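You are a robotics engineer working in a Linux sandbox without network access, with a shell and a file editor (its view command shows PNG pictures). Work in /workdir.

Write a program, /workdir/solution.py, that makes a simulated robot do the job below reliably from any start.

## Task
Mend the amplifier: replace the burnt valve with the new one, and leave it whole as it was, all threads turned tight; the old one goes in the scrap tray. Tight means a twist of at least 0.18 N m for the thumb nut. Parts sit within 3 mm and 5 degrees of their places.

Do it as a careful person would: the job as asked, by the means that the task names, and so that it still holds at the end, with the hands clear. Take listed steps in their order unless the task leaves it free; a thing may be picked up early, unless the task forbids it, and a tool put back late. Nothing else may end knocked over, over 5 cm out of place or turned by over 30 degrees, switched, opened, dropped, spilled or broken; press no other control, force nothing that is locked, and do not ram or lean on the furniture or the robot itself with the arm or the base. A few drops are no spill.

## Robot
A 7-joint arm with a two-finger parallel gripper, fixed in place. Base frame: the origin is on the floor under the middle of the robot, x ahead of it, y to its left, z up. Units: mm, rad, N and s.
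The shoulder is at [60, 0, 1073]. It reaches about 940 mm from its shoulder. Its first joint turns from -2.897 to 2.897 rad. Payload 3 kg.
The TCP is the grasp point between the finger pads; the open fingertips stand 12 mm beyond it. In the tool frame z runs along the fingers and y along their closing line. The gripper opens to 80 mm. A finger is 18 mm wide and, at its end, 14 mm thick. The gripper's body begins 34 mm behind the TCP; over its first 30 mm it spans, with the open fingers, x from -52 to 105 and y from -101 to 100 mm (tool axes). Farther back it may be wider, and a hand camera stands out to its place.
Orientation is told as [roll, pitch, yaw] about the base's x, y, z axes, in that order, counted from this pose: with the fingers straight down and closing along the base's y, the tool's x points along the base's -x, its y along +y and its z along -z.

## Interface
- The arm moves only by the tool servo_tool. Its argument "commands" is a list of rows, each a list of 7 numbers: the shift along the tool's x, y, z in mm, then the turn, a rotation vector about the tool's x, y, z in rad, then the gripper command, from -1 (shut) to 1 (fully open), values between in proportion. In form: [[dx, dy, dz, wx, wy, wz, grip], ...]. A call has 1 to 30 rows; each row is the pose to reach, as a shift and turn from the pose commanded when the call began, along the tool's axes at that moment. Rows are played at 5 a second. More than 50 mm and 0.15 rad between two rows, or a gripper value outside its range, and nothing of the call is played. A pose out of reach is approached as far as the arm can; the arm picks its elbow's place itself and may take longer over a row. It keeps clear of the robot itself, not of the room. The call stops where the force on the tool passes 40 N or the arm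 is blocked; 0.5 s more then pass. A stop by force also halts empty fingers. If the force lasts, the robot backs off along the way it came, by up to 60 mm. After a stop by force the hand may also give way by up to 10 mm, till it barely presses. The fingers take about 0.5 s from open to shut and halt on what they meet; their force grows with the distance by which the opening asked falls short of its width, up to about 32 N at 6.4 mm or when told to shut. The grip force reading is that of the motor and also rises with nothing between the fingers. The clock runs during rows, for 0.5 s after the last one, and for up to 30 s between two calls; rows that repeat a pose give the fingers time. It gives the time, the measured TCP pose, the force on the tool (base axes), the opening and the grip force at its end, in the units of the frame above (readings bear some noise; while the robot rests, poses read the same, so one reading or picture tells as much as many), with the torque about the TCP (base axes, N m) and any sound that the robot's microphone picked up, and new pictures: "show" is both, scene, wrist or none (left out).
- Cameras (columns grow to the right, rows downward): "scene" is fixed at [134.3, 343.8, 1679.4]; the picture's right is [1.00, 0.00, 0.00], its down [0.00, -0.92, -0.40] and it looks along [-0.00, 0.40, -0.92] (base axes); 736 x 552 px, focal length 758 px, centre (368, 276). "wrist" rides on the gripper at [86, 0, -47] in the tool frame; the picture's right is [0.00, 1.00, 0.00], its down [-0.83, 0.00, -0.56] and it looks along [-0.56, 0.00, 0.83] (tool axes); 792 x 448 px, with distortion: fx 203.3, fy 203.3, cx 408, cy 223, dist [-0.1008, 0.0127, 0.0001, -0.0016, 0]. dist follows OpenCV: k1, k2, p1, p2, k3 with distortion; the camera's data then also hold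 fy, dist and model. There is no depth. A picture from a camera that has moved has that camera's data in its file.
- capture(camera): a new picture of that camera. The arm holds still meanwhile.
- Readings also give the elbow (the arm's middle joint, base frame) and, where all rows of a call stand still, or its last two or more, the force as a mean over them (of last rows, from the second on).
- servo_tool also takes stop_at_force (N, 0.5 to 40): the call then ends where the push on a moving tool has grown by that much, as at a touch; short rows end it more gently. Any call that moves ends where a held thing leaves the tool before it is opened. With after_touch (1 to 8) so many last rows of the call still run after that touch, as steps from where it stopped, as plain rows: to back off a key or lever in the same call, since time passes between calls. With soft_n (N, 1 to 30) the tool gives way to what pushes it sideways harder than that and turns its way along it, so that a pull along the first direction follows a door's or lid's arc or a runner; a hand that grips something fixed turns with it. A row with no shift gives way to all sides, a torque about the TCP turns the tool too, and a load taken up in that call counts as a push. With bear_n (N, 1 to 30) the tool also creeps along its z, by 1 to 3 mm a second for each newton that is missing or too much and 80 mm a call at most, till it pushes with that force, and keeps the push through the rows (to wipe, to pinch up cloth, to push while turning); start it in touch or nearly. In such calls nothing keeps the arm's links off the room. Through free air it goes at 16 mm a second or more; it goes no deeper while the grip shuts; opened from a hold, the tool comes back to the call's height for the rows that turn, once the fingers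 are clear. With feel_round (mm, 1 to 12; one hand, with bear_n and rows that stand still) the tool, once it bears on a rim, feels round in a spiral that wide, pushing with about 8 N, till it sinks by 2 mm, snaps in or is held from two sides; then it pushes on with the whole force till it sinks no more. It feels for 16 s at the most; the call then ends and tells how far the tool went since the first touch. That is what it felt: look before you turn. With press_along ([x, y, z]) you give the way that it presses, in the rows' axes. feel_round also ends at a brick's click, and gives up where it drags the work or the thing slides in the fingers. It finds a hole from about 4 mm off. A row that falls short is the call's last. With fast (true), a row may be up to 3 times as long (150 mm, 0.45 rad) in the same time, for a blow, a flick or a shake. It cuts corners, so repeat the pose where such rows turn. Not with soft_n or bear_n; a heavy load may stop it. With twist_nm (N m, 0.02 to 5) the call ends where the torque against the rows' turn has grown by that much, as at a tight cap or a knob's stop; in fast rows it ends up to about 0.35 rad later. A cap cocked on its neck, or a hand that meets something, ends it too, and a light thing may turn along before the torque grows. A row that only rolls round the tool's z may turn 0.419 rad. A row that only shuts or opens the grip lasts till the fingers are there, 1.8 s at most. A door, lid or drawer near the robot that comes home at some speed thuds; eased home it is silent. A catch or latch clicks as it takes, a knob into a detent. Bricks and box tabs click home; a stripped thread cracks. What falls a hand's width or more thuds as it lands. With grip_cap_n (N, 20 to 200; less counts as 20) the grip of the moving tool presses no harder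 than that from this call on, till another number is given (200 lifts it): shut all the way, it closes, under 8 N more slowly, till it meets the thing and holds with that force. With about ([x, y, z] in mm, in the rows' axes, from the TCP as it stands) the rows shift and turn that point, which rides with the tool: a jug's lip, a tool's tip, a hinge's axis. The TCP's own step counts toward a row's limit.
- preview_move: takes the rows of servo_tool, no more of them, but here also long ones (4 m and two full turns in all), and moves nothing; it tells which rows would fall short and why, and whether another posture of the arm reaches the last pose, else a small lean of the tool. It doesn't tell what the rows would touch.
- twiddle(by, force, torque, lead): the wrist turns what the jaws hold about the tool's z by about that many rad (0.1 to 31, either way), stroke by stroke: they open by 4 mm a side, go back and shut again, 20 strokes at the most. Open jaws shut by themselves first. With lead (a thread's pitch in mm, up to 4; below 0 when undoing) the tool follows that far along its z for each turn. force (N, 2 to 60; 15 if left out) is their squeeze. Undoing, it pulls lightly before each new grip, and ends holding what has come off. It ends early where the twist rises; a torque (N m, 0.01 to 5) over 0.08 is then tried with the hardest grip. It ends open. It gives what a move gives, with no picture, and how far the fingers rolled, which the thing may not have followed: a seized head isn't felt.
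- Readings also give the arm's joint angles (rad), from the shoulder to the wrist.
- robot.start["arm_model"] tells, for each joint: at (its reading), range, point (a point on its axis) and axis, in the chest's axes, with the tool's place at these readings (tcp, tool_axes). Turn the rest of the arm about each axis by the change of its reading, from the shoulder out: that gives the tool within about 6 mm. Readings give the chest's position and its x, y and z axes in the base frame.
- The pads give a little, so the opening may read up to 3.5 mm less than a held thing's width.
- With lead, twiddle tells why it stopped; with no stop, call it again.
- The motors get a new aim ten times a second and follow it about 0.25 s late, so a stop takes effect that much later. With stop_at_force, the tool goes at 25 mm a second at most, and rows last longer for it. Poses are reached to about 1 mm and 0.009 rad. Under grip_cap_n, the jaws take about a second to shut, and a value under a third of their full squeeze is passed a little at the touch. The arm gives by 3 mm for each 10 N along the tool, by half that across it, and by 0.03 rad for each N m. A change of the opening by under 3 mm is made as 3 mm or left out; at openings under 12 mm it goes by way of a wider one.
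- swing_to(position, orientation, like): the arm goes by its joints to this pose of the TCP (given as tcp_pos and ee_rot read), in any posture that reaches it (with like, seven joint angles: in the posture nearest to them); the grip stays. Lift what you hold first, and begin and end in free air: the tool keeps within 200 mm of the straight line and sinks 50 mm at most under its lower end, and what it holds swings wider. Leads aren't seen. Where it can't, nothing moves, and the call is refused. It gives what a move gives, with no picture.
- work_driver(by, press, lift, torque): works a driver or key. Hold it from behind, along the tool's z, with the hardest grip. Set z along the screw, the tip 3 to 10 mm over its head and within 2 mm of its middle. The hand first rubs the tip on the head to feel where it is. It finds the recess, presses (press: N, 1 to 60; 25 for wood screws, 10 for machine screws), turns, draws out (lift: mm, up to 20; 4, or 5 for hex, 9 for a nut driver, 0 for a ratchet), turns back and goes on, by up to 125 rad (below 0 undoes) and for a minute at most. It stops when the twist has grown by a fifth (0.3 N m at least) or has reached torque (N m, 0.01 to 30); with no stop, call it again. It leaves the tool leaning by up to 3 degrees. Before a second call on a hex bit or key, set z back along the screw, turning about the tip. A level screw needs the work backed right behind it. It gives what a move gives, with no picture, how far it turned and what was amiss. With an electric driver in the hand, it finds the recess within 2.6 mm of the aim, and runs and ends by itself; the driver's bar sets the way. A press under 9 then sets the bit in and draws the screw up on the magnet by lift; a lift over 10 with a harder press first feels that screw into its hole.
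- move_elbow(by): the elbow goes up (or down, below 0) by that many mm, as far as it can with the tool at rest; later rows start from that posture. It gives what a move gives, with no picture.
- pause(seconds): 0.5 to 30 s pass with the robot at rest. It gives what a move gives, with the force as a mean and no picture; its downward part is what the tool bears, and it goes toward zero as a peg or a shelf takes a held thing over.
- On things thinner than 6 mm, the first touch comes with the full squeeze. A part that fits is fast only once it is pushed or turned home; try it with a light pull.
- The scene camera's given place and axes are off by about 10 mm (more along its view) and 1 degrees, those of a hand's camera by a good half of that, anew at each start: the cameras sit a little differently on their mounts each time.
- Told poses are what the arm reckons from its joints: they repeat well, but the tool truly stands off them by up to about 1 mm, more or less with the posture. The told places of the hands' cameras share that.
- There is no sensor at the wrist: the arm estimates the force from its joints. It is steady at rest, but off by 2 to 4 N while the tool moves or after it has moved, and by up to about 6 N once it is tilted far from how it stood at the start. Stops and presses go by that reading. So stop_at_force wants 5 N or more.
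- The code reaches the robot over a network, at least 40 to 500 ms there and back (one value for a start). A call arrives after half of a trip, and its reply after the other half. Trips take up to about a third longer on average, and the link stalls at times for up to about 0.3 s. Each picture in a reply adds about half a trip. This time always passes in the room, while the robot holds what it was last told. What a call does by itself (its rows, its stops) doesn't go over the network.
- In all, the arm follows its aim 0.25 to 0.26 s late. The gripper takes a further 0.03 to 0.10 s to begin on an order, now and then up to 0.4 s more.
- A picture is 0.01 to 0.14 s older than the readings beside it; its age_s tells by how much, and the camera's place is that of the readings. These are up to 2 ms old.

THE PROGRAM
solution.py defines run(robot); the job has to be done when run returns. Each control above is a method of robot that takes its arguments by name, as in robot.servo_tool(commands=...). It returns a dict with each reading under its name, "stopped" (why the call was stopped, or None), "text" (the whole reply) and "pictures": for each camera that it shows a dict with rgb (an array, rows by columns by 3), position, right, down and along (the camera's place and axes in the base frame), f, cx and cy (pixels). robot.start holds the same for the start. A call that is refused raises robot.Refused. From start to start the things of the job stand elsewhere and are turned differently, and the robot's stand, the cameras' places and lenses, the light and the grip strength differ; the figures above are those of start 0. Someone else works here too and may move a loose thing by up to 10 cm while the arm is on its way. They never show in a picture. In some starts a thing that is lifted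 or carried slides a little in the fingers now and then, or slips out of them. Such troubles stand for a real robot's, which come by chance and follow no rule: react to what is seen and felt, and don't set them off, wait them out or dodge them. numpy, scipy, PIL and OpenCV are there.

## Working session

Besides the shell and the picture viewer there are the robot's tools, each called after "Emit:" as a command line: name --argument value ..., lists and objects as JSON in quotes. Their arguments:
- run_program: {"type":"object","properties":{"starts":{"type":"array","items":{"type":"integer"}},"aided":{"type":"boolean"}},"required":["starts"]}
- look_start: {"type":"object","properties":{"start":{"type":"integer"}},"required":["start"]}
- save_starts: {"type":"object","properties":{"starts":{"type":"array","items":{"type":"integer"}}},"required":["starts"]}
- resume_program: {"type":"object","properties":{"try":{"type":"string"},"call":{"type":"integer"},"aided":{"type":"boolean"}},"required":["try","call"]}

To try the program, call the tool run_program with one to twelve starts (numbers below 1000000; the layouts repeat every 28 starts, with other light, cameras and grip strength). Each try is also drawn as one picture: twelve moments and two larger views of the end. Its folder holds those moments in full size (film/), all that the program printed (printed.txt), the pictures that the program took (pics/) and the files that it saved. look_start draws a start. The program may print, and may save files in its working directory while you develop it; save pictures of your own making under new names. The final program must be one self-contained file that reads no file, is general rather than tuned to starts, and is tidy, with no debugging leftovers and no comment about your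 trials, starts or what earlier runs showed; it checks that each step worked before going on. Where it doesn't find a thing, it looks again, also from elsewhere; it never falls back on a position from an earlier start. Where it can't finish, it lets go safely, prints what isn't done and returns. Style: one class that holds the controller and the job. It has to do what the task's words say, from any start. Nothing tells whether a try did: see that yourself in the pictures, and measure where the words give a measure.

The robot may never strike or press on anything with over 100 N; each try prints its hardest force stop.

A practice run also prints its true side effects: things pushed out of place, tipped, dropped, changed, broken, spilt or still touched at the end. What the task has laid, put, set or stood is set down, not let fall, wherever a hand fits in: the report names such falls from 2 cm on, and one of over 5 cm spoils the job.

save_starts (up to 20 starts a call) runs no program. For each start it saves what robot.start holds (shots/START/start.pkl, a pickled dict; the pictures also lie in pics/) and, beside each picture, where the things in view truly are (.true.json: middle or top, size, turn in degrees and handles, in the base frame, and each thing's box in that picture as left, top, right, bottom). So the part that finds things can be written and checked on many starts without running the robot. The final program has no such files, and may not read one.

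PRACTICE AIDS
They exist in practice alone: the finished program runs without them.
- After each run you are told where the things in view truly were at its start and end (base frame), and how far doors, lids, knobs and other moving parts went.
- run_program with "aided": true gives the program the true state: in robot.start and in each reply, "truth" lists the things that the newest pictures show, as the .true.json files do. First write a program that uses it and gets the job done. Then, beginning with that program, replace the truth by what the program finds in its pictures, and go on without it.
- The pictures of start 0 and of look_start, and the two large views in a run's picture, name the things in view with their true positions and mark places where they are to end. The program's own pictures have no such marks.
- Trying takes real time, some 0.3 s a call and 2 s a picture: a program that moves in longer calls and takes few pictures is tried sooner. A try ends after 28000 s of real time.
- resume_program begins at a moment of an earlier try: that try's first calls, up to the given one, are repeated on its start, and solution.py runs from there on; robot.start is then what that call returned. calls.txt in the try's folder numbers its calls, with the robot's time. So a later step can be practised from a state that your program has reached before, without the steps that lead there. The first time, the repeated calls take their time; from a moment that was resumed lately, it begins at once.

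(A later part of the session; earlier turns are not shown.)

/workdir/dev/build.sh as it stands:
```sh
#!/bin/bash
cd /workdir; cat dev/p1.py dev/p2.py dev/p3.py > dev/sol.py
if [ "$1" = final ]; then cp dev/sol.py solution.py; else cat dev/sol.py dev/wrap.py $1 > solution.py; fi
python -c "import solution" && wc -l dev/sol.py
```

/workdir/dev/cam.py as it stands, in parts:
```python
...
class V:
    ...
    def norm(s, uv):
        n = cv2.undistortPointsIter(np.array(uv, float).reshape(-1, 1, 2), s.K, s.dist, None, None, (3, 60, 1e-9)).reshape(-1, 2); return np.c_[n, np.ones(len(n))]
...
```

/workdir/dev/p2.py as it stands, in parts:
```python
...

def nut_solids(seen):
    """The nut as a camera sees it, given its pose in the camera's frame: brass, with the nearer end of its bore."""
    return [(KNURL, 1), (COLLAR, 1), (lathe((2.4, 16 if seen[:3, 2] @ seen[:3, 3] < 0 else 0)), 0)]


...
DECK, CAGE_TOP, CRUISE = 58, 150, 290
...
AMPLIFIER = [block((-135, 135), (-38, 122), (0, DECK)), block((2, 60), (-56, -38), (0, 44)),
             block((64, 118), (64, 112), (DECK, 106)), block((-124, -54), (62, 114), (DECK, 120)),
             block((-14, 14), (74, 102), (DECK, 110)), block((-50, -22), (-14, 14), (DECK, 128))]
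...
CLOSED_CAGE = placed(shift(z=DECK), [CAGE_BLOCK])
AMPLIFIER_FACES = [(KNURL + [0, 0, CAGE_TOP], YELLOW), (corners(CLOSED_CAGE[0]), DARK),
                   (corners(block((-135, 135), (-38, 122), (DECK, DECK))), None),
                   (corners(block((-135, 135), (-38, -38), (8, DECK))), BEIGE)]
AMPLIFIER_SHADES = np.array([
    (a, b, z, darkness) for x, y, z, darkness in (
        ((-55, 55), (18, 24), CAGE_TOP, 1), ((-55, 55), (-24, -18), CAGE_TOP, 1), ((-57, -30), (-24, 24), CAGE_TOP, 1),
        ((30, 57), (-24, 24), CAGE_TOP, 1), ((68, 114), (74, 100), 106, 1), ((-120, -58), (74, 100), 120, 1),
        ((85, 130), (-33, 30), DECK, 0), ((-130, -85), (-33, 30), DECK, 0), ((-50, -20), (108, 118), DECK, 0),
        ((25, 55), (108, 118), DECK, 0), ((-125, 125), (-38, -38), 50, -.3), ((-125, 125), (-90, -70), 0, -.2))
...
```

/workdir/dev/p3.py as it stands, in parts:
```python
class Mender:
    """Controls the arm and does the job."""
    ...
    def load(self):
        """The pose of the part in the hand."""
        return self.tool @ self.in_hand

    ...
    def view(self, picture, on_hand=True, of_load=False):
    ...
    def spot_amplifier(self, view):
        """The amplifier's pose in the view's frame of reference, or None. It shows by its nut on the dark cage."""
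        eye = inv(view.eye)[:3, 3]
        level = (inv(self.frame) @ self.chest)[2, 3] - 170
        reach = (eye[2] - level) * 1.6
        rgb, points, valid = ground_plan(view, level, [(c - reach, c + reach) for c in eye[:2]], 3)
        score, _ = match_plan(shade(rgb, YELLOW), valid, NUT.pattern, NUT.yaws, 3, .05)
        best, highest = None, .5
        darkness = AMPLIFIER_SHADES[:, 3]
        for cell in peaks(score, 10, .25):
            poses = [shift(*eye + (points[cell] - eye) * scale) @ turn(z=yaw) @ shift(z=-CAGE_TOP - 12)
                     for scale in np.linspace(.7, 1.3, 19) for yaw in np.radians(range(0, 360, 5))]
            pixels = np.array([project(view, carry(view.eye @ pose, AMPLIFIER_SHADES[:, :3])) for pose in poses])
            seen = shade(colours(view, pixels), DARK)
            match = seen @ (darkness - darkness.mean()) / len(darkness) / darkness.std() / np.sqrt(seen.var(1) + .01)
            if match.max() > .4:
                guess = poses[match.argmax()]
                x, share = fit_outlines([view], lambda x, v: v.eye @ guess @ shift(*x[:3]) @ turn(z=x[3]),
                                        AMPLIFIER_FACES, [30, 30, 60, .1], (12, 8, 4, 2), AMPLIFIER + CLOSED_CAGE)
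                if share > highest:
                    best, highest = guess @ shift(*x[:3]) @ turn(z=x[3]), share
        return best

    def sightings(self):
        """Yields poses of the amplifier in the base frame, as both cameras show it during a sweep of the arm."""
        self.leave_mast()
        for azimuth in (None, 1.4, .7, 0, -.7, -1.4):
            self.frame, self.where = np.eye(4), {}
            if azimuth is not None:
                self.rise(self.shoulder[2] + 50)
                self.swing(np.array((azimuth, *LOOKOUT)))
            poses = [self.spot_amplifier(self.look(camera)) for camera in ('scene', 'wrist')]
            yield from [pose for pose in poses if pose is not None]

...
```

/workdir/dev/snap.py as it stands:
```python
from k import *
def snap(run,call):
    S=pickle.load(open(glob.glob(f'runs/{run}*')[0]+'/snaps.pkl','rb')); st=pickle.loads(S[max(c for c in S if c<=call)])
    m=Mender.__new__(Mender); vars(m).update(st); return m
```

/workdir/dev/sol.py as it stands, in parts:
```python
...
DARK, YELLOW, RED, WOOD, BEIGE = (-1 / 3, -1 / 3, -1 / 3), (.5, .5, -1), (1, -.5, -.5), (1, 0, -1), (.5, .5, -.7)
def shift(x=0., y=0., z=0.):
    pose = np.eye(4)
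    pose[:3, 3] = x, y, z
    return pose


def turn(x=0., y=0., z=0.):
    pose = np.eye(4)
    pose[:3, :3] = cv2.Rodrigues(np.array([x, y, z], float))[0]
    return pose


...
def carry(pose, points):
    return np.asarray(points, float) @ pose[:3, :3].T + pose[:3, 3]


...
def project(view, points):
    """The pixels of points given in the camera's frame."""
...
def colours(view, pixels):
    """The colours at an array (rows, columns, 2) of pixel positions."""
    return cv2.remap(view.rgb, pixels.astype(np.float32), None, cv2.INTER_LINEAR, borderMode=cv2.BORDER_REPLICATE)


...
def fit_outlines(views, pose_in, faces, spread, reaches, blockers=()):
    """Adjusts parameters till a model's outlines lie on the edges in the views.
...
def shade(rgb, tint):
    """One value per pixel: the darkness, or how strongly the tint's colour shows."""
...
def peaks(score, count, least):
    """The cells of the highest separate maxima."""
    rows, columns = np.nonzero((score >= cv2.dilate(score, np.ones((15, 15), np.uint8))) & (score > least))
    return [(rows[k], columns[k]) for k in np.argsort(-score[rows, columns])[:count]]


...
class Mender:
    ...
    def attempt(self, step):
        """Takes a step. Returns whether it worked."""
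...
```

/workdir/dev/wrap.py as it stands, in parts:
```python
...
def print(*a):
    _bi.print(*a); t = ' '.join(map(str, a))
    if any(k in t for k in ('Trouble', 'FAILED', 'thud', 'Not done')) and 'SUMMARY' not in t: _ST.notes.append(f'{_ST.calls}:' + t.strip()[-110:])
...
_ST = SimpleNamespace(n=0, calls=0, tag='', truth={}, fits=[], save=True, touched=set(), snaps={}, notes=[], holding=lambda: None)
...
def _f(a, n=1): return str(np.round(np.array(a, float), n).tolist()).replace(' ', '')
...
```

```bash
cd /workdir; python - <<'E'
s=open('dev/p3.py').read()
old=s[s.index("        best, highest = None, .5\n"):s.index("    def sightings(self")]
new='''        best, highest = None, .6
        for cell in peaks(score, 10, .25):
            poses = [shift(*eye + (points[cell] - eye) * scale) @ turn(z=yaw) @ shift(z=-CAGE_TOP - 12)
                     for scale in np.linspace(.7, 1.3, 19) for yaw in np.radians(range(0, 360, 5))]
            match = amplifier_likeness(view, poses)
            if match.max() > .4:
                pose = poses[match.argmax()]
                for _ in range(2):
                    x, share = fit_outlines([view], lambda x, v: v.eye @ pose @ shift(*x[:3]) @ turn(z=x[3]),
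                                            AMPLIFIER_FACES, [30, 30, 60, .1], (12, 8, 4, 2), AMPLIFIER + CLOSED_CAGE)
                    pose = pose @ shift(*x[:3]) @ turn(z=x[3])
                if share > highest and amplifier_likeness(view, [pose])[0] > .25:
                    best, highest = pose, share
        return best

'''
s=s.replace(old,new)
open('dev/p3.py','w').write(s)
s=open('dev/p2.py').read()
s=s.replace('''def nut_solids(seen):''','''def amplifier_likeness(view, poses):
    """How well the dark and light patches of the amplifier match a view, for each of some poses."""
    points, darkness = AMPLIFIER_SHADES[:, :3], AMPLIFIER_SHADES[:, 3]
    seen = shade(colours(view, np.array([project(view, carry(view.eye @ pose, points)) for pose in poses])), DARK)
    return seen @ (darkness - darkness.mean()) / len(darkness) / darkness.std() / np.sqrt(seen.var(1) + .01)


def nut_solids(seen):''')
open('dev/p2.py','w').write(s)
E
dev/build.sh; cat > /tmp/st.py <<'E'
import sys,json; sys.path.insert(0,'dev')
from snap import *
for k in range(int(sys.argv[1]),int(sys.argv[2])):
    st=pickle.load(open(f'shots/{k}/start.pkl','rb')); m=Mender(SimpleNamespace(start=st))
    T={t['name']:t for f in glob.glob(f'shots/{k}/pics/*.true.json') for t in json.load(open(f))['things']}
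    c=T.get('valve cage'); res=[]
    for cam in ('scene','wrist'):
        p=m.spot_amplifier(m.view(st['pictures'][cam],cam=='wrist'))
        res.append(None if p is None else (round(norm(carry(p,(0,0,104))-c['centre']))) if c else '?')
    print(k,res,end='; ',flush=True)
E
(timeout 560 python /tmp/st.py 1000 1040 > /tmp/a.txt &  timeout 560 python /tmp/st.py 1040 1080 > /tmp/b.txt; wait); cat /tmp/a.txt /tmp/b.txt
```

```text
1529 dev/sol.py
1000 [28, None]; 1001 [20, 9]; 1002 [9, 11]; 1003 [21, None]; 1004 [11, 4]; 1005 [38, 7]; 1006 [20, 8]; 1007 [14, 8]; 1008 [23, None]; 1009 [12, 8]; 1010 [27, 11]; 1011 [27, None]; 1012 [18, 8]; 1013 [14, 5]; 1014 [2, 13]; 1015 [9, 13]; 1016 [10, None]; 1017 [16, 7]; 1018 [9, 9]; 1019 [16, 10]; 1020 [25, 5]; 1021 [19, 4]; 1022 [32, 5]; 1023 [24, None]; 1024 [25, 11]; 1025 [26, 11]; 1026 [9, 5]; 1027 [20, 7]; 1028 [3, 4]; 1029 [17, None]; 1030 [10, 12]; 1031 [18, 7]; 1032 [13, None]; 1033 [2, 4]; 1034 [21, 15]; 1035 [26, 10]; 1036 [17, 10]; 1037 [15, None]; 1038 [20, 6]; 1039 [14, 5]; 1040 [16, 6]; 1041 [23, 9]; 1042 [22, None]; 1043 [34, None]; 1044 [17, None]; 1045 [32, 3]; 1046 [16, None]; 1047 [24, 8]; 1048 [16, None]; 1049 [16, None]; 1050 [28, 12]; 1051 [24, 7]; 1052 [17, 9]; 1053 [10, 4]; 1054 [5, 10]; 1055 [23, 8]; 1056 [19, 6]; 1057 [22, None]; 1058 [17, 6]; 1059 [14, 11]; 1060 [None, 6]; 1061 [11, 7]; 1062 [21, 18]; 1063 [24, 9]; 1064 [23, 21]; 1065 [10, 9]; 1066 [27, 11]; 1067 [14, 2]; 1068 [16, 22]; 1069 [15, 5]; 1070 [21, 9]; 1071 [12, 4]; 1072 [10, None]; 1073 [27, 11]; 1074 [21, None]; 1075 [8, None]; 1076 [10, 6]; 1077 [8, 5]; 1078 [20, 10]; 1079 [13, 8]; 
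```

```bash
cd /workdir; cat > /tmp/st.py <<'E'
import sys,json; sys.path.insert(0,'dev')
from snap import *
import sol
f=sol.fit_outlines; S=[]
def g(*a):
    x,s=f(*a); S.append(round(s,2)); return x,s
sol.fit_outlines=g
for d in sorted(glob.glob('runs/03[13]_*')+glob.glob('runs/043_*')+glob.glob('runs/055_*')):
    try: P=load(d[5:]); m=snap(d[5:],0)
    except Exception as e: print(d,e); continue
    p=[p for p in P if 'look_from' in p.stack]
    if not p: continue
    p=p[0]; m.frame=p.frame; S.clear(); r=m.spot_amplifier(p.v)
    print(d,None if r is None else r[:3,3].round(),S[1::2],r is not None and amplifier_likeness(p.v,[r]))
E
python /tmp/st.py
```

```text
runs/031_start29 [ -5. -24.   9.] [0.87, 0.42, 0.1, 0.08, 0.05] [0.85]
runs/031_start40 [  1. -12. -18.] [0.83, 0.29, 0.22] [0.8]
runs/031_start41 [  6. -17.  16.] [0.88, 0.05] [0.82]
runs/031_start45 [ 12.  11. -11.] [0.89, 0.07] [0.82]
runs/031_start47 [-23.  -1.   3.] [0.89] [0.82]
runs/031_start50 [  6. -36.   4.] [0.84, 0.09] [0.81]
runs/031_start51 [-24.  15. -25.] [0.89, 0.35, 0.14, 0.2, 0.07, 0.11] [0.8]
runs/031_start55 [-10.  29. -17.] [0.84, 0.07, 0.06] [0.8]
runs/033_start57 [ 3. -2. -7.] [0.86, 0.11, 0.39, 0.09, 0.15, 0.07] [0.79]
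runs/033_start58 [-7. -8. -1.] [0.83, 0.09, 0.07] [0.83]
runs/033_start59 [-17.   8.   8.] [0.88, 0.12, 0.26] [0.81]
runs/033_start60 [ 9. 15.  5.] [0.88, 0.16, 0.12] [0.73]
runs/033_start62 [  6.  -6. -19.] [0.83, 0.25, 0.26] [0.81]
runs/033_start63 [-4.  0. -0.] [0.86, 0.18, 0.15, 0.15, 0.05] [0.81]
runs/033_start64 [ -8. -10.  11.] [0.87, 0.09] [0.77]
runs/043_start57 [ 2. -3. -8.] [0.82, 0.37, 0.1, 0.06, 0.14, 0.05] [0.78]
runs/043_start66 [22. -1.  2.] [0.85, 0.07, 0.42, 0.3] [0.78]
runs/043_start67 [-31.  -4.  15.] [0.76, 0.05] [0.79]
runs/043_start70 [23. 28. -0.] [0.85, 0.23, 0.06, 0.2, 0.17, 0.15] [0.76]
runs/043_start71 [ -2. -11.  -8.] [0.83, 0.09, 0.13] [0.84]
runs/043_start72 [  3.  12. -17.] [0.84, 0.08] [0.79]
runs/043_start76 [11.  0. -3.] [0.84, 0.09, 0.17] [0.79]
runs/055_start16 [10. -5. -0.] [0.8, 0.07, 0.06] [0.79]
runs/055_start56 [14.  8.  8.] [0.9, 0.42, 0.06] [0.76]
runs/055_start73 [-13.  19.  -7.] [0.84, 0.07, 0.19, 0.13] [0.8]
runs/055_start74 [  1.  -4. -32.] [0.83, 0.12, 0.32, 0.11, 0.06] [0.8]
runs/055_start75 [25. -4. -9.] [0.84, 0.07, 0.3, 0.16] [0.84]
runs/055_start77 [-17.   6.  -5.] [0.87, 0.07] [0.77]
runs/055_start78 [ 12. -10.   1.] [0.87, 0.2, 0.07, 0.22] [0.81]
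runs/055_start79 [17.  3. -6.] [0.9, 0.23, 0.08, 0.32, 0.07] [0.83]
```

```bash
cd /workdir; cat > /tmp/x.py <<'E'
def run(robot):
    m = Mender(robot)
    if robot.start['joint angles'][2] < .1:
        orig = m.spot_amplifier; n = [0]
        def blind(view):
            n[0] += 1; r = orig(view); print('spot', n[0], m.reply['joint angles'], None if r is None else _f(r[:3, 3]))
            return r if n[0] > 10 else None
        m.spot_amplifier = blind
    print(m.attempt(m.find_amplifier), _ST.notes)
E
dev/build.sh /tmp/x.py
```

```text
1529 dev/sol.py
```

Emit:
run_program --starts '[1008,1036,1043,1063,1038,1025,1003]' --aided true

```text
start 1008: the program ran to its end; ended at 60 s after 27 calls; force stops 0; side effects: none; picture: runs/063_start1008/film.png
truly, at the start (base frame, mm): valve cage middle [40.0, 706.0, 844.0], turned 0.0 degrees; rectifier middle [4.0, 706.0, 828.0], turned 0.0 degrees; new valve middle [121.0, 600.0, 755.0], turned -27.0 degrees; thumb nut middle [40.0, 706.0, 898.0], turned 0.0 degrees; burnt valve middle [76.0, 706.0, 833.0], turned 0.0 degrees; scrap top [295.0, 753.0, 744.0], turned 0.0 degrees
truly, at the end (base frame, mm): valve cage middle [40.0, 706.0, 844.0], turned 0.0 degrees; rectifier middle [4.0, 706.0, 828.0], turned 0.0 degrees; new valve middle [121.0, 600.0, 755.0], turned -27.0 degrees; thumb nut middle [40.0, 706.0, 898.0], turned 0.0 degrees; burnt valve middle [76.0, 706.0, 833.0], turned 0.0 degrees; scrap top [295.0, 753.0, 744.0], turned 0.0 degrees; valve holder middle [260.0, 608.0, 749.0], turned 0.0 degrees; scrap tray middle [295.0, 753.0, 755.0], turned 0.0 degrees; machine head middle [527.0, 579.0, 764.0], turned -8.0 degrees; machine head middle [600.0, 579.0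, 764.0], turned 5.0 degrees; leaflet middle [177.0, 962.0, 873.0], turned -2.0 degrees; amplifier chassis middle [40.0, 741.0, 821.0], turned 0.0 degrees; machine head middle [665.0, 579.0, 764.0], turned -4.0 degrees
0 t0 > find_amplifier []
   27 spot tray [256.0,47.4,0.2] err [1.4,-0.7,-0.1] tilt None vs 0.0
   27 spot holder [219.8,-98.2,0.1] err [0.4,-1.3,-0.3] tilt 0 vs 0.0
   27 spot new valve [97.9,-63.4,16.7] err [0.8,-0.9,-0.3] tilt 92 vs 92.0
   27 calibrate True share 0.22 err [0.5,-1.2,-0.4] tilt 0 vs 0.0 mount [2.9,-0.1,-5.8]
27 t59 > plan_side []
True []

start 1036: the program ran to its end; ended at 63 s after 30 calls; force stops 0; side effects: none; picture: runs/063_start1036/film.png
truly, at the start (base frame, mm): valve cage middle [40.0, 706.0, 844.0], turned 0.0 degrees; rectifier middle [4.0, 706.0, 828.0], turned 0.0 degrees; new valve middle [121.0, 600.0, 755.0], turned -27.0 degrees; thumb nut middle [40.0, 706.0, 898.0], turned 0.0 degrees; burnt valve middle [76.0, 706.0, 833.0], turned 0.0 degrees; scrap top [295.0, 753.0, 744.0], turned 0.0 degrees
truly, at the end (base frame, mm): valve cage middle [40.0, 706.0, 844.0], turned 0.0 degrees; rectifier middle [4.0, 706.0, 828.0], turned 0.0 degrees; new valve middle [121.0, 600.0, 755.0], turned -27.0 degrees; thumb nut middle [40.0, 706.0, 898.0], turned 0.0 degrees; burnt valve middle [76.0, 706.0, 833.0], turned 0.0 degrees; scrap top [295.0, 753.0, 744.0], turned 0.0 degrees; valve holder middle [260.0, 608.0, 749.0], turned 0.0 degrees; scrap tray middle [295.0, 753.0, 755.0], turned 0.0 degrees; machine head middle [527.0, 579.0, 764.0], turned -8.0 degrees; leaflet middle [177.0, 962.0, 873.0], turned -2.0 degrees; machine head middle [600.0, 579.0, 764.0], turned 5.0 degrees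; amplifier chassis middle [40.0, 741.0, 821.0], turned 0.0 degrees; machine head middle [665.0, 579.0, 764.0], turned -4.0 degrees
0 t0 > find_amplifier []
   30 spot tray [256.3,47.5,0.2] err [0.1,2.2,-0.4] tilt None vs 0.0
   30 spot holder [220.0,-98.2,0.0] err [-1.1,1.5,-0.5] tilt 0 vs 0.0
   30 spot new valve [98.1,-63.4,16.7] err [-0.9,2.0,-0.5] tilt 92 vs 92.0
   30 calibrate True share 0.19 err [-1.2,1.5,-0.6] tilt 0 vs 0.0 mount [5.2,-6.6,-1.4]
30 t63 > plan_side []
True []

start 1043: the program ran to its end; ended at 44 s after 22 calls; force stops 0; side effects: none; picture: runs/063_start1043/film.png
truly, at the start (base frame, mm): valve cage middle [139.0, 648.0, 844.0], turned -45.0 degrees; rectifier middle [113.0, 673.0, 828.0], turned -45.0 degrees; new valve middle [167.0, 365.0, 755.0], turned 179.0 degrees; thumb nut middle [139.0, 648.0, 898.0], turned -45.0 degrees; burnt valve middle [164.0, 622.0, 833.0], turned -45.0 degrees; scrap top [352.0, 501.0, 744.0], turned -45.0 degrees
truly, at the end (base frame, mm): valve cage middle [139.0, 648.0, 844.0], turned -45.0 degrees; rectifier middle [113.0, 673.0, 828.0], turned -45.0 degrees; new valve middle [167.0, 365.0, 755.0], turned 179.0 degrees; thumb nut middle [139.0, 648.0, 898.0], turned -45.0 degrees; burnt valve middle [164.0, 622.0, 833.0], turned -45.0 degrees; scrap top [352.0, 501.0, 744.0], turned -45.0 degrees; valve holder middle [225.0, 423.0, 749.0], turned -45.0 degrees; scrap tray middle [352.0, 501.0, 755.0], turned -45.0 degrees; machine head middle [393.0, 214.0, 764.0], turned -53.0 degrees; amplifier chassis middle [163.0, 672.0, 821.0], turned -45.0 degrees; machine head middle [445.0, 162.0, 764.0], turned -40.0 degrees; leaflet middle [452.0, 754.0, 873.0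], turned -55.0 degrees; machine head middle [490.0, 116.0, 764.0], turned -49.0 degrees
0 t0 > find_amplifier []
   22 spot tray [256.0,47.8,0.1] err [0.5,-0.8,-0.0] tilt None vs 0.0
   22 spot holder [220.2,-97.6,-0.1] err [-1.0,-1.2,-0.3] tilt 0 vs 0.0
   22 spot new valve [256.6,-205.7,16.6] err [-1.6,-0.7,-0.2] tilt 92 vs 92.0
   22 calibrate True share 0.29 err [-1.0,-1.4,-0.2] tilt 0 vs 0.0 mount [2.9,-1.2,-8.0]
22 t44 > plan_side []
True []

start 1063: the program ran to its end; ended at 47 s after 24 calls; force stops 0; side effects: none; picture: runs/063_start1063/film.png
truly, at the start (base frame, mm): valve cage middle [174.0, 683.0, 844.0], turned -45.0 degrees; rectifier middle [148.0, 709.0, 828.0], turned -45.0 degrees; new valve middle [118.0, 547.0, 755.0], turned -64.0 degrees; thumb nut middle [174.0, 683.0, 898.0], turned -45.0 degrees; burnt valve middle [199.0, 658.0, 833.0], turned -45.0 degrees; scrap top [387.0, 536.0, 744.0], turned -45.0 degrees
truly, at the end (base frame, mm): valve cage middle [174.0, 683.0, 844.0], turned -45.0 degrees; rectifier middle [148.0, 709.0, 828.0], turned -45.0 degrees; new valve middle [118.0, 547.0, 755.0], turned -64.0 degrees; thumb nut middle [174.0, 683.0, 898.0], turned -45.0 degrees; burnt valve middle [199.0, 658.0, 833.0], turned -45.0 degrees; scrap top [387.0, 536.0, 744.0], turned -45.0 degrees; valve holder middle [260.0, 458.0, 749.0], turned -45.0 degrees; scrap tray middle [387.0, 536.0, 755.0], turned -45.0 degrees; machine head middle [429.0, 249.0, 764.0], turned -53.0 degrees; machine head middle [480.0, 197.0, 764.0], turned -40.0 degrees; amplifier chassis middle [198.0, 707.0, 821.0], turned -45.0 degrees; leaflet middle [475.0, 802.0, 873.0], turned -45.0 degrees; machine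 head middle [526.0, 152.0, 764.0], turned -49.0 degrees
0 t0 > find_amplifier []
   24 spot tray [256.0,47.5,0.1] err [2.4,-0.9,-0.7] tilt None vs 0.0
   24 spot holder [219.9,-97.9,-0.1] err [0.7,-1.3,-0.9] tilt 0 vs 0.0
   24 spot new valve [19.8,-163.1,17.0] err [-0.1,-1.0,-0.4] tilt 92 vs 92.0
   24 calibrate True share 0.29 err [0.9,-1.3,-0.8] tilt 0 vs 0.0 mount [-1.6,-0.2,0.1]
24 t46 > plan_side []
True []

start 1038: the program ran to its end; ended at 42 s after 20 calls; force stops 0; side effects: none; picture: runs/063_start1038/film.png
truly, at the start (base frame, mm): valve cage middle [90.0, 656.0, 844.0], turned 0.0 degrees; rectifier middle [54.0, 656.0, 828.0], turned 0.0 degrees; new valve middle [172.0, 548.0, 755.0], turned 173.0 degrees; thumb nut middle [90.0, 656.0, 898.0], turned 0.0 degrees; scrap top [345.0, 703.0, 744.0], turned 0.0 degrees
truly, at the end (base frame, mm): valve cage middle [90.0, 656.0, 844.0], turned 0.0 degrees; rectifier middle [54.0, 656.0, 828.0], turned 0.0 degrees; new valve middle [172.0, 548.0, 755.0], turned 173.0 degrees; thumb nut middle [90.0, 656.0, 898.0], turned 0.0 degrees; burnt valve middle [126.0, 656.0, 833.0], turned 0.0 degrees; scrap top [345.0, 703.0, 744.0], turned 0.0 degrees; valve holder middle [310.0, 558.0, 749.0], turned 0.0 degrees; scrap tray middle [345.0, 703.0, 755.0], turned 0.0 degrees; machine head middle [577.0, 529.0, 764.0], turned -8.0 degrees; machine head middle [650.0, 529.0, 764.0], turned 5.0 degrees; amplifier chassis middle [90.0, 690.0, 821.0], turned 0.0 degrees; machine head middle [715.0, 529.0, 764.0], turned -4.0 degrees; leaflet middle [198.0, 952.0, 873.0], turned -16.0 degrees
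0 t0 > find_amplifier []
   20 spot tray [255.9,47.3,0.1] err [2.5,-0.5,-1.0] tilt None vs 0.0
   20 spot holder [219.9,-98.1,-0.0] err [1.4,-0.8,-1.2] tilt 0 vs 0.0
   20 spot new valve [79.7,-153.0,17.0] err [1.1,-0.2,-0.8] tilt 92 vs 92.0
   20 calibrate True share 0.22 err [1.5,-0.6,-1.2] tilt 0 vs 0.0 mount [5.8,2.3,0.9]
20 t41 > plan_side []
True []

start 1025: the program crashed; ended at 0 s after 0 calls; force stops 0; side effects: none; picture: runs/063_start1025/film.png
truly, at the start (base frame, mm): valve cage middle [310.0, -556.0, 844.0], turned 180.0 degrees; rectifier middle [346.0, -556.0, 828.0], turned -180.0 degrees; new valve middle [89.0, -559.0, 755.0], turned 133.0 degrees; thumb nut middle [310.0, -556.0, 898.0], turned -180.0 degrees; burnt valve middle [274.0, -556.0, 833.0], turned -180.0 degrees; scrap top [232.0, -432.0, 744.0], turned -2.0 degrees; scrap tray middle [232.0, -432.0, 755.0], turned -2.0 degrees; amplifier chassis middle [310.0, -591.0, 821.0], turned -180.0 degrees; valve holder middle [90.0, -458.0, 749.0], turned 180.0 degrees
truly, at the end (base frame, mm): valve cage middle [310.0, -556.0, 844.0], turned 180.0 degrees; rectifier middle [346.0, -556.0, 828.0], turned -180.0 degrees; new valve middle [89.0, -559.0, 755.0], turned 133.0 degrees; thumb nut middle [310.0, -556.0, 898.0], turned -180.0 degrees; burnt valve middle [274.0, -556.0, 833.0], turned -180.0 degrees; scrap top [232.0, -432.0, 744.0], turned -2.0 degrees; scrap tray middle [232.0, -432.0, 755.0], turned -2.0 degrees; amplifier chassis middle [310.0, -591.0, 821.0], turned -180.0 degrees; valve holder middle [90.0, -458.0, 749.0], turned 180.0 degrees
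0 t0 > find_amplifier []
Traceback (most recent call last):
  File "solution.py", line 1643, in run
    print(m.attempt(m.find_amplifier), _ST.notes)
          ~~~~~~~~~^^^^^^^^^^^^^^^^^^
  File "solution.py", line 1504, in attempt
    step()
    ~~~~^^
  File "solution.py", line 1601, in w
    if after is None: _ST.snaps[_ST.calls] = _pk.dumps({k: v for k, v in vars(s).items() if k not in ('robot', 'tiles', 'pics', 'reply')})
                                             ~~~~~~~~~^^^^^^^^^^^^^^^^^^^^^^^^^^^^^^^^^^^^^^^^^^^^^^^^^^^^^^^^^^^^^^^^^^^^^^^^^^^^^^^^^^^^
AttributeError: Can't get local object 'run.<locals>.blind'

start 1003: the program crashed; ended at 0 s after 0 calls; force stops 0; side effects: none; picture: runs/063_start1003/film.png
truly, at the start (base frame, mm): valve cage middle [556.0, 410.0, 844.0], turned -90.0 degrees; rectifier middle [556.0, 446.0, 828.0], turned -90.0 degrees; new valve middle [580.0, 108.0, 755.0], turned 158.0 degrees; thumb nut middle [556.0, 410.0, 898.0], turned -90.0 degrees; burnt valve middle [556.0, 374.0, 833.0], turned -90.0 degrees; scrap top [675.0, 90.0, 744.0], turned -95.0 degrees; machine head middle [429.0, -150.0, 764.0], turned -85.0 degrees; machine head middle [429.0, -77.0, 764.0], turned -98.0 degrees; machine head middle [429.0, -215.0, 764.0], turned -94.0 degrees; machine head middle [429.0, -287.0, 764.0], turned -81.0 degrees; bone nut middle [433.0, -385.0, 746.0], turned -10.0 degrees; valve holder middle [533.0, 137.0, 749.0], turned -95.0 degrees
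truly, at the end (base frame, mm): valve cage middle [556.0, 410.0, 844.0], turned -90.0 degrees; rectifier middle [556.0, 446.0, 828.0], turned -90.0 degrees; new valve middle [580.0, 108.0, 755.0], turned 158.0 degrees; thumb nut middle [556.0, 410.0, 898.0], turned -90.0 degrees; burnt valve middle [556.0, 374.0, 833.0], turned -90.0 degrees; scrap top [675.0, 90.0, 744.0], turned -95.0 degrees; machine head middle [429.0, -150.0, 764.0], turned -85.0 degrees; machine head middle [429.0, -77.0, 764.0], turned -98.0 degrees; machine head middle [429.0, -215.0, 764.0], turned -94.0 degrees; machine head middle [429.0, -287.0, 764.0], turned -81.0 degrees; bone nut middle [433.0, -385.0, 746.0], turned -10.0 degrees; valve holder middle [533.0, 137.0, 749.0], turned -95.0 degrees
0 t0 > find_amplifier []
Traceback (most recent call last):
  File "solution.py", line 1643, in run
    print(m.attempt(m.find_amplifier), _ST.notes)
          ~~~~~~~~~^^^^^^^^^^^^^^^^^^
  File "solution.py", line 1504, in attempt
    step()
    ~~~~^^
  File "solution.py", line 1601, in w
    if after is None: _ST.snaps[_ST.calls] = _pk.dumps({k: v for k, v in vars(s).items() if k not in ('robot', 'tiles', 'pics', 'reply')})
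                                             ~~~~~~~~~^^^^^^^^^^^^^^^^^^^^^^^^^^^^^^^^^^^^^^^^^^^^^^^^^^^^^^^^^^^^^^^^^^^^^^^^^^^^^^^^^^^^
AttributeError: Can't get local object 'run.<locals>.blind'
```

```bash
cd /workdir; cat > /tmp/x.py <<'E'
def run(robot):
    orig = Mender.spot_amplifier; n = [0]
    def blind(m, view):
        n[0] += 1; r = orig(m, view); print('spot', n[0], m.reply['joint angles'], None if r is None else _f(r[:3, 3]))
        return r if n[0] > 10 else None
    Mender.spot_amplifier = blind
    m = Mender(robot)
    print(m.attempt(m.find_amplifier), _ST.notes)
E
dev/build.sh /tmp/x.py
```

```text
1529 dev/sol.py
```

Emit:
run_program --starts '[1025,1003,1064]' --aided true

```text
start 1025: the program ran to its end; ended at 94 s after 39 calls; force stops 0; side effects: none; picture: runs/064_start1025/film.png
truly, at the start (base frame, mm): valve cage middle [310.0, -556.0, 844.0], turned 180.0 degrees; rectifier middle [346.0, -556.0, 828.0], turned -180.0 degrees; new valve middle [89.0, -559.0, 755.0], turned 133.0 degrees; thumb nut middle [310.0, -556.0, 898.0], turned -180.0 degrees; burnt valve middle [274.0, -556.0, 833.0], turned -180.0 degrees; scrap top [232.0, -432.0, 744.0], turned -2.0 degrees; scrap tray middle [232.0, -432.0, 755.0], turned -2.0 degrees; amplifier chassis middle [310.0, -591.0, 821.0], turned -180.0 degrees; valve holder middle [90.0, -458.0, 749.0], turned 180.0 degrees
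truly, at the end (base frame, mm): valve cage middle [310.0, -556.0, 844.0], turned 180.0 degrees; rectifier middle [346.0, -556.0, 828.0], turned -180.0 degrees; new valve middle [89.0, -559.0, 755.0], turned 133.0 degrees; thumb nut middle [310.0, -556.0, 898.0], turned -180.0 degrees; burnt valve middle [274.0, -556.0, 833.0], turned -180.0 degrees; scrap top [232.0, -432.0, 744.0], turned -2.0 degrees; valve holder middle [90.0, -458.0, 749.0], turned 180.0 degrees; machine head middle [-177.0, -429.0, 764.0], turned 172.0 degrees; scrap tray middle [232.0, -432.0, 755.0], turned -2.0 degrees; machine head middle [-250.0, -429.0, 764.0], turned -175.0 degrees; amplifier chassis middle [310.0, -591.0, 821.0], turned -180.0 degrees; machine head middle [-315.0, -429.0, 764.0], turned 176.0 degrees; leaflet middle [184.0, -877.0, 873.0], turned 173.0 degrees
0 t0 > find_amplifier []
spot 1 [-1.075, -0.389, -0.03, 2.293, -0.012, 1.237, -1.1] [310.8,-530.5,742.0]
spot 2 [-1.075, -0.389, -0.03, 2.293, -0.012, 1.237, -1.1] [308.4,-566.4,741.9]
spot 3 [1.386, -0.3, 0.016, 2.1, 0.0, 1.3, 0.002] [311.1,-531.4,738.1]
spot 4 [1.386, -0.3, 0.016, 2.1, 0.0, 1.3, 0.002] None
spot 5 [0.7, -0.302, 0.0, 2.103, 0.002, 1.297, -0.002] [311.1,-531.5,738.0]
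spot 6 [0.7, -0.302, 0.0, 2.103, 0.002, 1.297, -0.002] None
spot 7 [0.0, -0.302, 0.0, 2.103, -0.002, 1.297, -0.003] [311.1,-531.4,738.3]
spot 8 [0.0, -0.302, 0.0, 2.103, -0.002, 1.297, -0.003] None
spot 9 [-0.668, -0.3, -0.024, 2.1, -0.01, 1.3, 0.009] [311.1,-531.4,738.1]
spot 10 [-0.668, -0.3, -0.024, 2.1, -0.01, 1.3, 0.009] [302.3,-562.6,746.2]
spot 11 [-1.353, -0.302, -0.042, 2.101, -0.012, 1.3, 0.009] [311.0,-530.5,741.0]
spot 12 [-1.353, -0.302, -0.042, 2.101, -0.012, 1.3, 0.009] [300.7,-559.2,736.5]
spot 13 [-1.201, -0.047, 0.119, 2.143, 0.005, 1.045, 0.476] [8.7,26.4,-1.4]
   39 spot tray [77.5,-124.5,0.6] err [0.7,1.3,-0.7] tilt None vs 0.0
   39 spot holder [219.8,-98.8,0.2] err [0.9,1.2,-1.2] tilt 0 vs 0.0
   39 spot new valve [253.2,35.7,16.8] err [1.7,1.9,-1.1] tilt 92 vs 92.0
   39 calibrate True share 0.25 err [1.0,1.7,-1.3] tilt 0 vs 0.0 mount [0.5,0.6,2.1]
39 t93 > plan_side []
True []

start 1003: the program ran to its end; ended at 91 s after 42 calls; force stops 0; side effects: none; picture: runs/064_start1003/film.png
truly, at the start (base frame, mm): valve cage middle [556.0, 410.0, 844.0], turned -90.0 degrees; rectifier middle [556.0, 446.0, 828.0], turned -90.0 degrees; new valve middle [580.0, 108.0, 755.0], turned 158.0 degrees; thumb nut middle [556.0, 410.0, 898.0], turned -90.0 degrees; burnt valve middle [556.0, 374.0, 833.0], turned -90.0 degrees; scrap top [675.0, 90.0, 744.0], turned -95.0 degrees; machine head middle [429.0, -150.0, 764.0], turned -85.0 degrees; machine head middle [429.0, -77.0, 764.0], turned -98.0 degrees; machine head middle [429.0, -215.0, 764.0], turned -94.0 degrees; machine head middle [429.0, -287.0, 764.0], turned -81.0 degrees; bone nut middle [433.0, -385.0, 746.0], turned -10.0 degrees; valve holder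 middle [533.0, 137.0, 749.0], turned -95.0 degrees
truly, at the end (base frame, mm): valve cage middle [556.0, 410.0, 844.0], turned -90.0 degrees; rectifier middle [556.0, 446.0, 828.0], turned -90.0 degrees; new valve middle [580.0, 108.0, 755.0], turned 158.0 degrees; thumb nut middle [556.0, 410.0, 898.0], turned -90.0 degrees; burnt valve middle [556.0, 374.0, 833.0], turned -90.0 degrees; scrap top [675.0, 90.0, 744.0], turned -95.0 degrees; valve holder middle [533.0, 137.0, 749.0], turned -95.0 degrees; scrap tray middle [675.0, 90.0, 755.0], turned -95.0 degrees; machine head middle [429.0, -77.0, 764.0], turned -98.0 degrees; machine head middle [429.0, -150.0, 764.0], turned -85.0 degrees; amplifier chassis middle [591.0, 410.0, 821.0], turned -90.0 degrees; machine head middle [429.0, -215.0, 764.0], turned -94.0 degrees; leaflet middle [907.0, 261.0, 873.0], turned -95.0 degrees
0 t0 > find_amplifier []
spot 1 [-0.281, -0.424, -0.021, 2.473, -0.01, 1.093, -0.295] [566.3,418.0,723.9]
spot 2 [-0.281, -0.424, -0.021, 2.473, -0.01, 1.093, -0.295] None
spot 3 [1.382, -0.3, 0.017, 2.1, 0.003, 1.302, -0.003] [566.3,418.1,723.6]
spot 4 [1.382, -0.3, 0.017, 2.1, 0.003, 1.302, -0.003] [559.8,415.8,727.5]
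spot 5 [0.702, -0.302, -0.003, 2.103, 0.002, 1.299, -0.002] [566.2,418.0,724.3]
spot 6 [0.702, -0.302, -0.003, 2.103, 0.002, 1.299, -0.002] [561.3,412.3,728.1]
spot 7 [0.005, -0.3, -0.007, 2.1, 0.005, 1.3, 0.0] [566.3,418.1,723.7]
spot 8 [0.005, -0.3, -0.007, 2.1, 0.005, 1.3, 0.0] [560.9,406.7,731.4]
spot 9 [-0.67, -0.3, -0.028, 2.098, -0.01, 1.304, 0.005] [566.3,418.0,723.8]
spot 10 [-0.67, -0.3, -0.028, 2.098, -0.01, 1.304, 0.005] None
spot 11 [-1.354, -0.297, -0.04, 2.096, -0.012, 1.307, 0.01] [566.5,418.0,723.4]
spot 12 [-1.354, -0.297, -0.04, 2.096, -0.012, 1.307, 0.01] None
spot 13 [0.73, 0.202, 0.03, 1.869, -0.01, 1.072, 0.777] [10.6,-3.1,5.4]
   42 spot tray [320.6,119.4,0.3] err [2.2,0.8,-1.2] tilt None vs 0.0
   42 spot holder [273.1,-22.5,0.1] err [1.6,0.9,-1.4] tilt 0 vs 0.0
   42 spot new valve [264.6,49.4,17.0] err [1.9,0.4,-1.1] tilt 92 vs 92.0
   42 calibrate True share 0.44 err [1.5,0.5,-1.5] tilt 0 vs 0.0 mount [2.1,-1.4,-11.7]
42 t91 > plan_side []
True []

start 1064: the program ran to its end; ended at 79 s after 38 calls; force stops 0; side effects: none; picture: runs/064_start1064/film.png
truly, at the start (base frame, mm): valve cage middle [40.0, 706.0, 844.0], turned 0.0 degrees; rectifier middle [4.0, 706.0, 828.0], turned 0.0 degrees; new valve middle [121.0, 600.0, 755.0], turned -27.0 degrees; thumb nut middle [40.0, 706.0, 898.0], turned 0.0 degrees; burnt valve middle [76.0, 706.0, 833.0], turned 0.0 degrees; scrap top [295.0, 753.0, 744.0], turned 0.0 degrees
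truly, at the end (base frame, mm): valve cage middle [40.0, 706.0, 844.0], turned 0.0 degrees; rectifier middle [4.0, 706.0, 828.0], turned 0.0 degrees; new valve middle [121.0, 600.0, 755.0], turned -27.0 degrees; thumb nut middle [40.0, 706.0, 898.0], turned 0.0 degrees; burnt valve middle [76.0, 706.0, 833.0], turned 0.0 degrees; scrap top [295.0, 753.0, 744.0], turned 0.0 degrees; valve holder middle [260.0, 608.0, 749.0], turned 0.0 degrees; scrap tray middle [295.0, 753.0, 755.0], turned 0.0 degrees; machine head middle [527.0, 579.0, 764.0], turned -8.0 degrees; machine head middle [600.0, 579.0, 764.0], turned 5.0 degrees; amplifier chassis middle [40.0, 741.0, 821.0], turned 0.0 degrees; leaflet middle [177.0, 962.0, 873.0], turned -2.0 degrees; machine head middle [665.0, 579.0, 764.0], turned -4.0 degrees
0 t0 > find_amplifier []
spot 1 [1.351, -0.204, 0.049, 1.993, 0.009, 1.353, 1.4] [25.5,714.5,723.7]
spot 2 [1.351, -0.204, 0.049, 1.993, 0.009, 1.353, 1.4] [19.9,704.0,747.3]
spot 3 [1.384, -0.298, 0.012, 2.098, 0.005, 1.304, -0.005] [25.5,714.5,723.7]
spot 4 [1.384, -0.298, 0.012, 2.098, 0.005, 1.304, -0.005] [40.4,684.8,743.8]
spot 5 [0.703, -0.302, -0.003, 2.105, 0.0, 1.295, -0.003] [25.5,714.5,723.6]
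spot 6 [0.703, -0.302, -0.003, 2.105, 0.0, 1.295, -0.003] [26.2,684.4,748.0]
spot 7 [-0.002, -0.298, 0.0, 2.098, 0.0, 1.304, 0.002] [25.5,714.6,723.5]
spot 8 [-0.002, -0.298, 0.0, 2.098, 0.0, 1.304, 0.002] None
spot 9 [-0.677, -0.298, -0.021, 2.098, -0.005, 1.302, 0.002] [25.5,714.6,723.6]
spot 10 [-0.677, -0.298, -0.021, 2.098, -0.005, 1.302, 0.002] None
spot 11 [-1.354, -0.297, -0.044, 2.096, -0.012, 1.304, 0.007] [25.5,714.5,723.7]
spot 12 [-1.354, -0.297, -0.044, 2.096, -0.012, 1.304, 0.007] None
spot 13 [1.625, 0.333, -0.003, 1.682, 0.002, 1.129, 0.035] [18.5,-27.0,23.1]
   38 spot tray [256.4,46.3,0.2] err [3.2,0.9,-0.0] tilt None vs 0.0
   38 spot holder [219.8,-98.8,0.1] err [2.0,0.7,-0.2] tilt 0 vs 0.0
   38 spot new valve [97.8,-63.7,16.6] err [2.2,1.3,-0.2] tilt 92 vs 92.0
   38 calibrate True share 0.25 err [1.9,1.1,-0.2] tilt 0 vs 0.0 mount [2.1,7.6,16.2]
38 t78 > plan_side []
True []
```

```bash
cd /workdir; sed -i "s/print(' ' \* 3000 + '\\\\nSUMMARY'/print('\\\\n' * 1500 + '\\\\nSUMMARY'/" dev/wrap.py; tail -2 dev/wrap.py | cut -c1-150; dev/build.sh
```

```text
    print('END calls', _ST.calls, 'time', m.reply['time'], 'cpu', round(_time.process_time() - t0), 'side', m.side and round(math.degrees(rotvec(m.sid
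    m.finish(); print('\n' * 1500 + '\nSUMMARY', _ST.notes, 'fitted', sorted(m.fitted), m.scrapped)
1529 dev/sol.py
```

Emit:
run_program --starts '[80,81,82,83,85,86,87,89,91,93,96,97]' --aided true

```text
start 80: the program ran to its end; ended at 1099 s after 405 calls; force stops 0; side effects: none; picture: runs/065_start80/film.png
truly, at the start (base frame, mm): valve cage middle [456.0, 510.0, 844.0], turned -90.0 degrees; rectifier middle [456.0, 546.0, 828.0], turned -90.0 degrees; new valve middle [288.0, 380.0, 755.0], turned 177.0 degrees; thumb nut middle [456.0, 510.0, 898.0], turned -90.0 degrees; burnt valve middle [456.0, 474.0, 833.0], turned -90.0 degrees; scrap top [503.0, 255.0, 744.0], turned -90.0 degrees; scrap tray middle [503.0, 255.0, 755.0], turned -90.0 degrees; valve holder middle [358.0, 290.0, 749.0], turned -90.0 degrees; machine head middle [329.0, 23.0, 764.0], turned -98.0 degrees; leaflet middle [720.0, 394.0, 873.0], turned -82.0 degrees
truly, at the end (base frame, mm): valve cage middle [456.0, 509.0, 844.0], turned -90.0 degrees; rectifier middle [456.0, 546.0, 828.0], turned -90.0 degrees; new valve middle [456.0, 474.0, 833.0], turned 167.0 degrees; thumb nut middle [345.0, 515.0, 753.0], turned -175.0 degrees; burnt valve middle [498.0, 243.0, 759.0], turned 179.0 degrees; scrap top [503.0, 255.0, 744.0], turned -90.0 degrees; amplifier chassis middle [490.0, 510.0, 821.0], turned -90.0 degrees; valve holder middle [358.0, 290.0, 749.0], turned -90.0 degrees; scrap tray middle [503.0, 255.0, 755.0], turned -90.0 degrees; leaflet middle [720.0, 394.0, 873.0], turned -82.0 degrees
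r [0.5,-0.6,0.1] tilt 90 vs 90.0
Trouble: the fingers have no room round the nut.
Not done: the nut is not fitted
END calls 405 time 1099.0 cpu 285 side -92 [1.16,0.64,-0.02,2.08,-1.87,1.28,-0.41]





























































































































































































































































































































































































































































































































































































































































































































































































































































































































































































































































































































































































































































































































































































































































































































































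SUMMARY ['234:Trouble: the nut slipped out of the fingers.', '261:Trouble: the nut slipped out of the fingers.', '274:Trouble: the fingers have no room round the nut.', '287:Trouble: the fingers have no room round the nut.', '300:Trouble: the fingers have no room round the nut.', '313:Trouble: the fingers have no room round the nut.', '326:Trouble: the fingers have no room round the nut.', '339:Trouble: the fingers have no room round the nut.', '352:Trouble: the fingers have no room round the nut.', '365:Trouble: the fingers have no room round the nut.', '378:Trouble: the fingers have no room round the nut.', '391:Trouble: the fingers have no room round the nut.', '403:Trouble: the fingers have no room round the nut.', '405:Not done: the nut is not fitted'] fitted ['cage', 'new valve'] True

start 81: the program ran to its end; ended at 826 s after 301 calls; force stops 0; side effects: none; picture: runs/065_start81/film.png
truly, at the start (base frame, mm): valve cage middle [174.0, 683.0, 844.0], turned -45.0 degrees; rectifier middle [148.0, 709.0, 828.0], turned -45.0 degrees; new valve middle [147.0, 436.0, 755.0], turned -161.0 degrees; thumb nut middle [174.0, 683.0, 898.0], turned -45.0 degrees; burnt valve middle [199.0, 658.0, 833.0], turned -45.0 degrees; scrap top [387.0, 536.0, 744.0], turned -45.0 degrees
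truly, at the end (base frame, mm): valve cage middle [173.0, 683.0, 844.0], turned -45.0 degrees; rectifier middle [148.0, 708.0, 828.0], turned -45.0 degrees; new valve middle [199.0, 657.0, 833.0], turned -91.0 degrees; thumb nut middle [174.0, 683.0, 898.0], turned 75.0 degrees; burnt valve middle [381.0, 541.0, 759.0], turned -157.0 degrees; scrap top [388.0, 536.0, 744.0], turned -45.0 degrees; amplifier chassis middle [198.0, 707.0, 821.0], turned -45.0 degrees; valve holder middle [178.0, 486.0, 749.0], turned -37.0 degrees; leaflet middle [424.0, 829.0, 873.0], turned -36.0 degrees; scrap tray middle [388.0, 536.0, 755.0], turned -45.0 degrees
nut [35.4,-135.6,-0.3] err [0.4,-0.8,-0.2] tilt 0 vs 0.0
   225 confirm nut share 1.00 err [0.1,-0.8,-0.6] tilt 0 vs 0.0
   229 feel False at [35.2,-135.5,17.0] goal [35.1,-135.5,16.3] F [-1.5, 0.2, 2.9]
231 t579 > fit_nut []
   235 measure_load nut share 0.83 moved [1.1,0.0,-0.6] [0.0,-1.9,0.0] w 24.8 err [0.3,-1.3,-0.1] tilt 0 vs 1.8
   241 feel True at [0.4,0.2,171.6] goal [-0.3,0.2,167.1] F [-0.5, -1.0, 1.9]
   242 twiddle [-0.6,0.7,169.7] ('', 12.497) w 40.0
   246 twiddle [0.5,-0.1,166.3] ('', 12.497) w 38.9
   249 twiddle [0.1,0.1,166.8] ('', 12.497) w 38.9
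   ! 252 twiddle the twist at the wrist rose to the torque asked for [] [173.6, 683.0, 907.2] 39.6
   252 twiddle [0.1,0.0,167.1] ('the twist at the wrist rose to the torque asked for', 2.601) w 39.6
252 t784 > tighten_nut []
   275 stroke mean -0.030 max -0.002
   299 stroke mean 0.155 max 0.355
END calls 301 time 825.7 cpu 109 side -35 [1.08,0.65,0.17,2.06,2.54,1.0,0.16]





























































































































































































































































































































































































































































































































































































































































































































































































































































































































































































































































































































































































































































































































































































































































































































































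SUMMARY [] fitted ['cage', 'new valve', 'nut'] True

start 82: the program ran to its end; ended at 1280 s after 459 calls; force stops 0; side effects: none; picture: runs/065_start82/film.png
truly, at the start (base frame, mm): valve cage middle [648.0, -209.0, 844.0], turned -135.0 degrees; rectifier middle [673.0, -184.0, 828.0], turned -135.0 degrees; new valve middle [355.0, -361.0, 755.0], turned 68.0 degrees; thumb nut middle [648.0, -209.0, 898.0], turned -135.0 degrees; burnt valve middle [622.0, -235.0, 833.0], turned -135.0 degrees; scrap top [501.0, -423.0, 744.0], turned -135.0 degrees; valve holder middle [423.0, -296.0, 749.0], turned -135.0 degrees
truly, at the end (base frame, mm): valve cage middle [613.0, -54.0, 786.0], turned -135.0 degrees; rectifier middle [673.0, -184.0, 828.0], turned -135.0 degrees; new valve middle [648.0, -233.0, 813.0], turned 76.0 degrees; burnt valve middle [511.0, -420.0, 759.0], turned -53.0 degrees; amplifier chassis middle [672.0, -234.0, 821.0], turned -135.0 degrees; scrap tray middle [501.0, -423.0, 755.0], turned -135.0 degrees; leaflet middle [778.0, -544.0, 873.0], turned -143.0 degrees
ocket.
Not done: the new valve is not fitted, the cage is not fitted, the nut is not fitted
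END calls 459 time 1279.7 cpu 412 side -42 [-0.68,0.54,0.12,2.27,2.46,1.13,0.16]





























































































































































































































































































































































































































































































































































































































































































































































































































































































































































































































































































































































































































































































































































































































































































































































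SUMMARY ['66:Trouble: the nut slipped out of the fingers.', '215:Trouble: the valve does not snap home.', '238:Trouble: the fingers missed the new valve.', '258:Trouble: the new valve does not show in its socket.', '279:Trouble: the new valve does not show in its socket.', '309:Trouble: the fingers missed the new valve.', '329:Trouble: the new valve does not show in its socket.', '347:Trouble: the new valve does not show in its socket.', '365:Trouble: the new valve does not show in its socket.', '395:Trouble: the fingers missed the new valve.', '421:Trouble: the fingers missed the new valve.', '439:Trouble: the new valve does not show in its socket.', '457:Trouble: the new valve does not show in its socket.', '459:Not done: the new valve is not fitted, the cage is not fitted, the nut is not fitted'] fitted [] True

start 83: the program ran to its end; ended at 818 s after 310 calls; force stops 0; side effects: none; picture: runs/065_start83/film.png
truly, at the start (base frame, mm): valve cage middle [174.0, 683.0, 844.0], turned -45.0 degrees; rectifier middle [148.0, 709.0, 828.0], turned -45.0 degrees; new valve middle [118.0, 547.0, 755.0], turned -64.0 degrees; thumb nut middle [174.0, 683.0, 898.0], turned -45.0 degrees; burnt valve middle [199.0, 658.0, 833.0], turned -45.0 degrees; scrap top [387.0, 536.0, 744.0], turned -45.0 degrees; valve holder middle [260.0, 458.0, 749.0], turned -45.0 degrees
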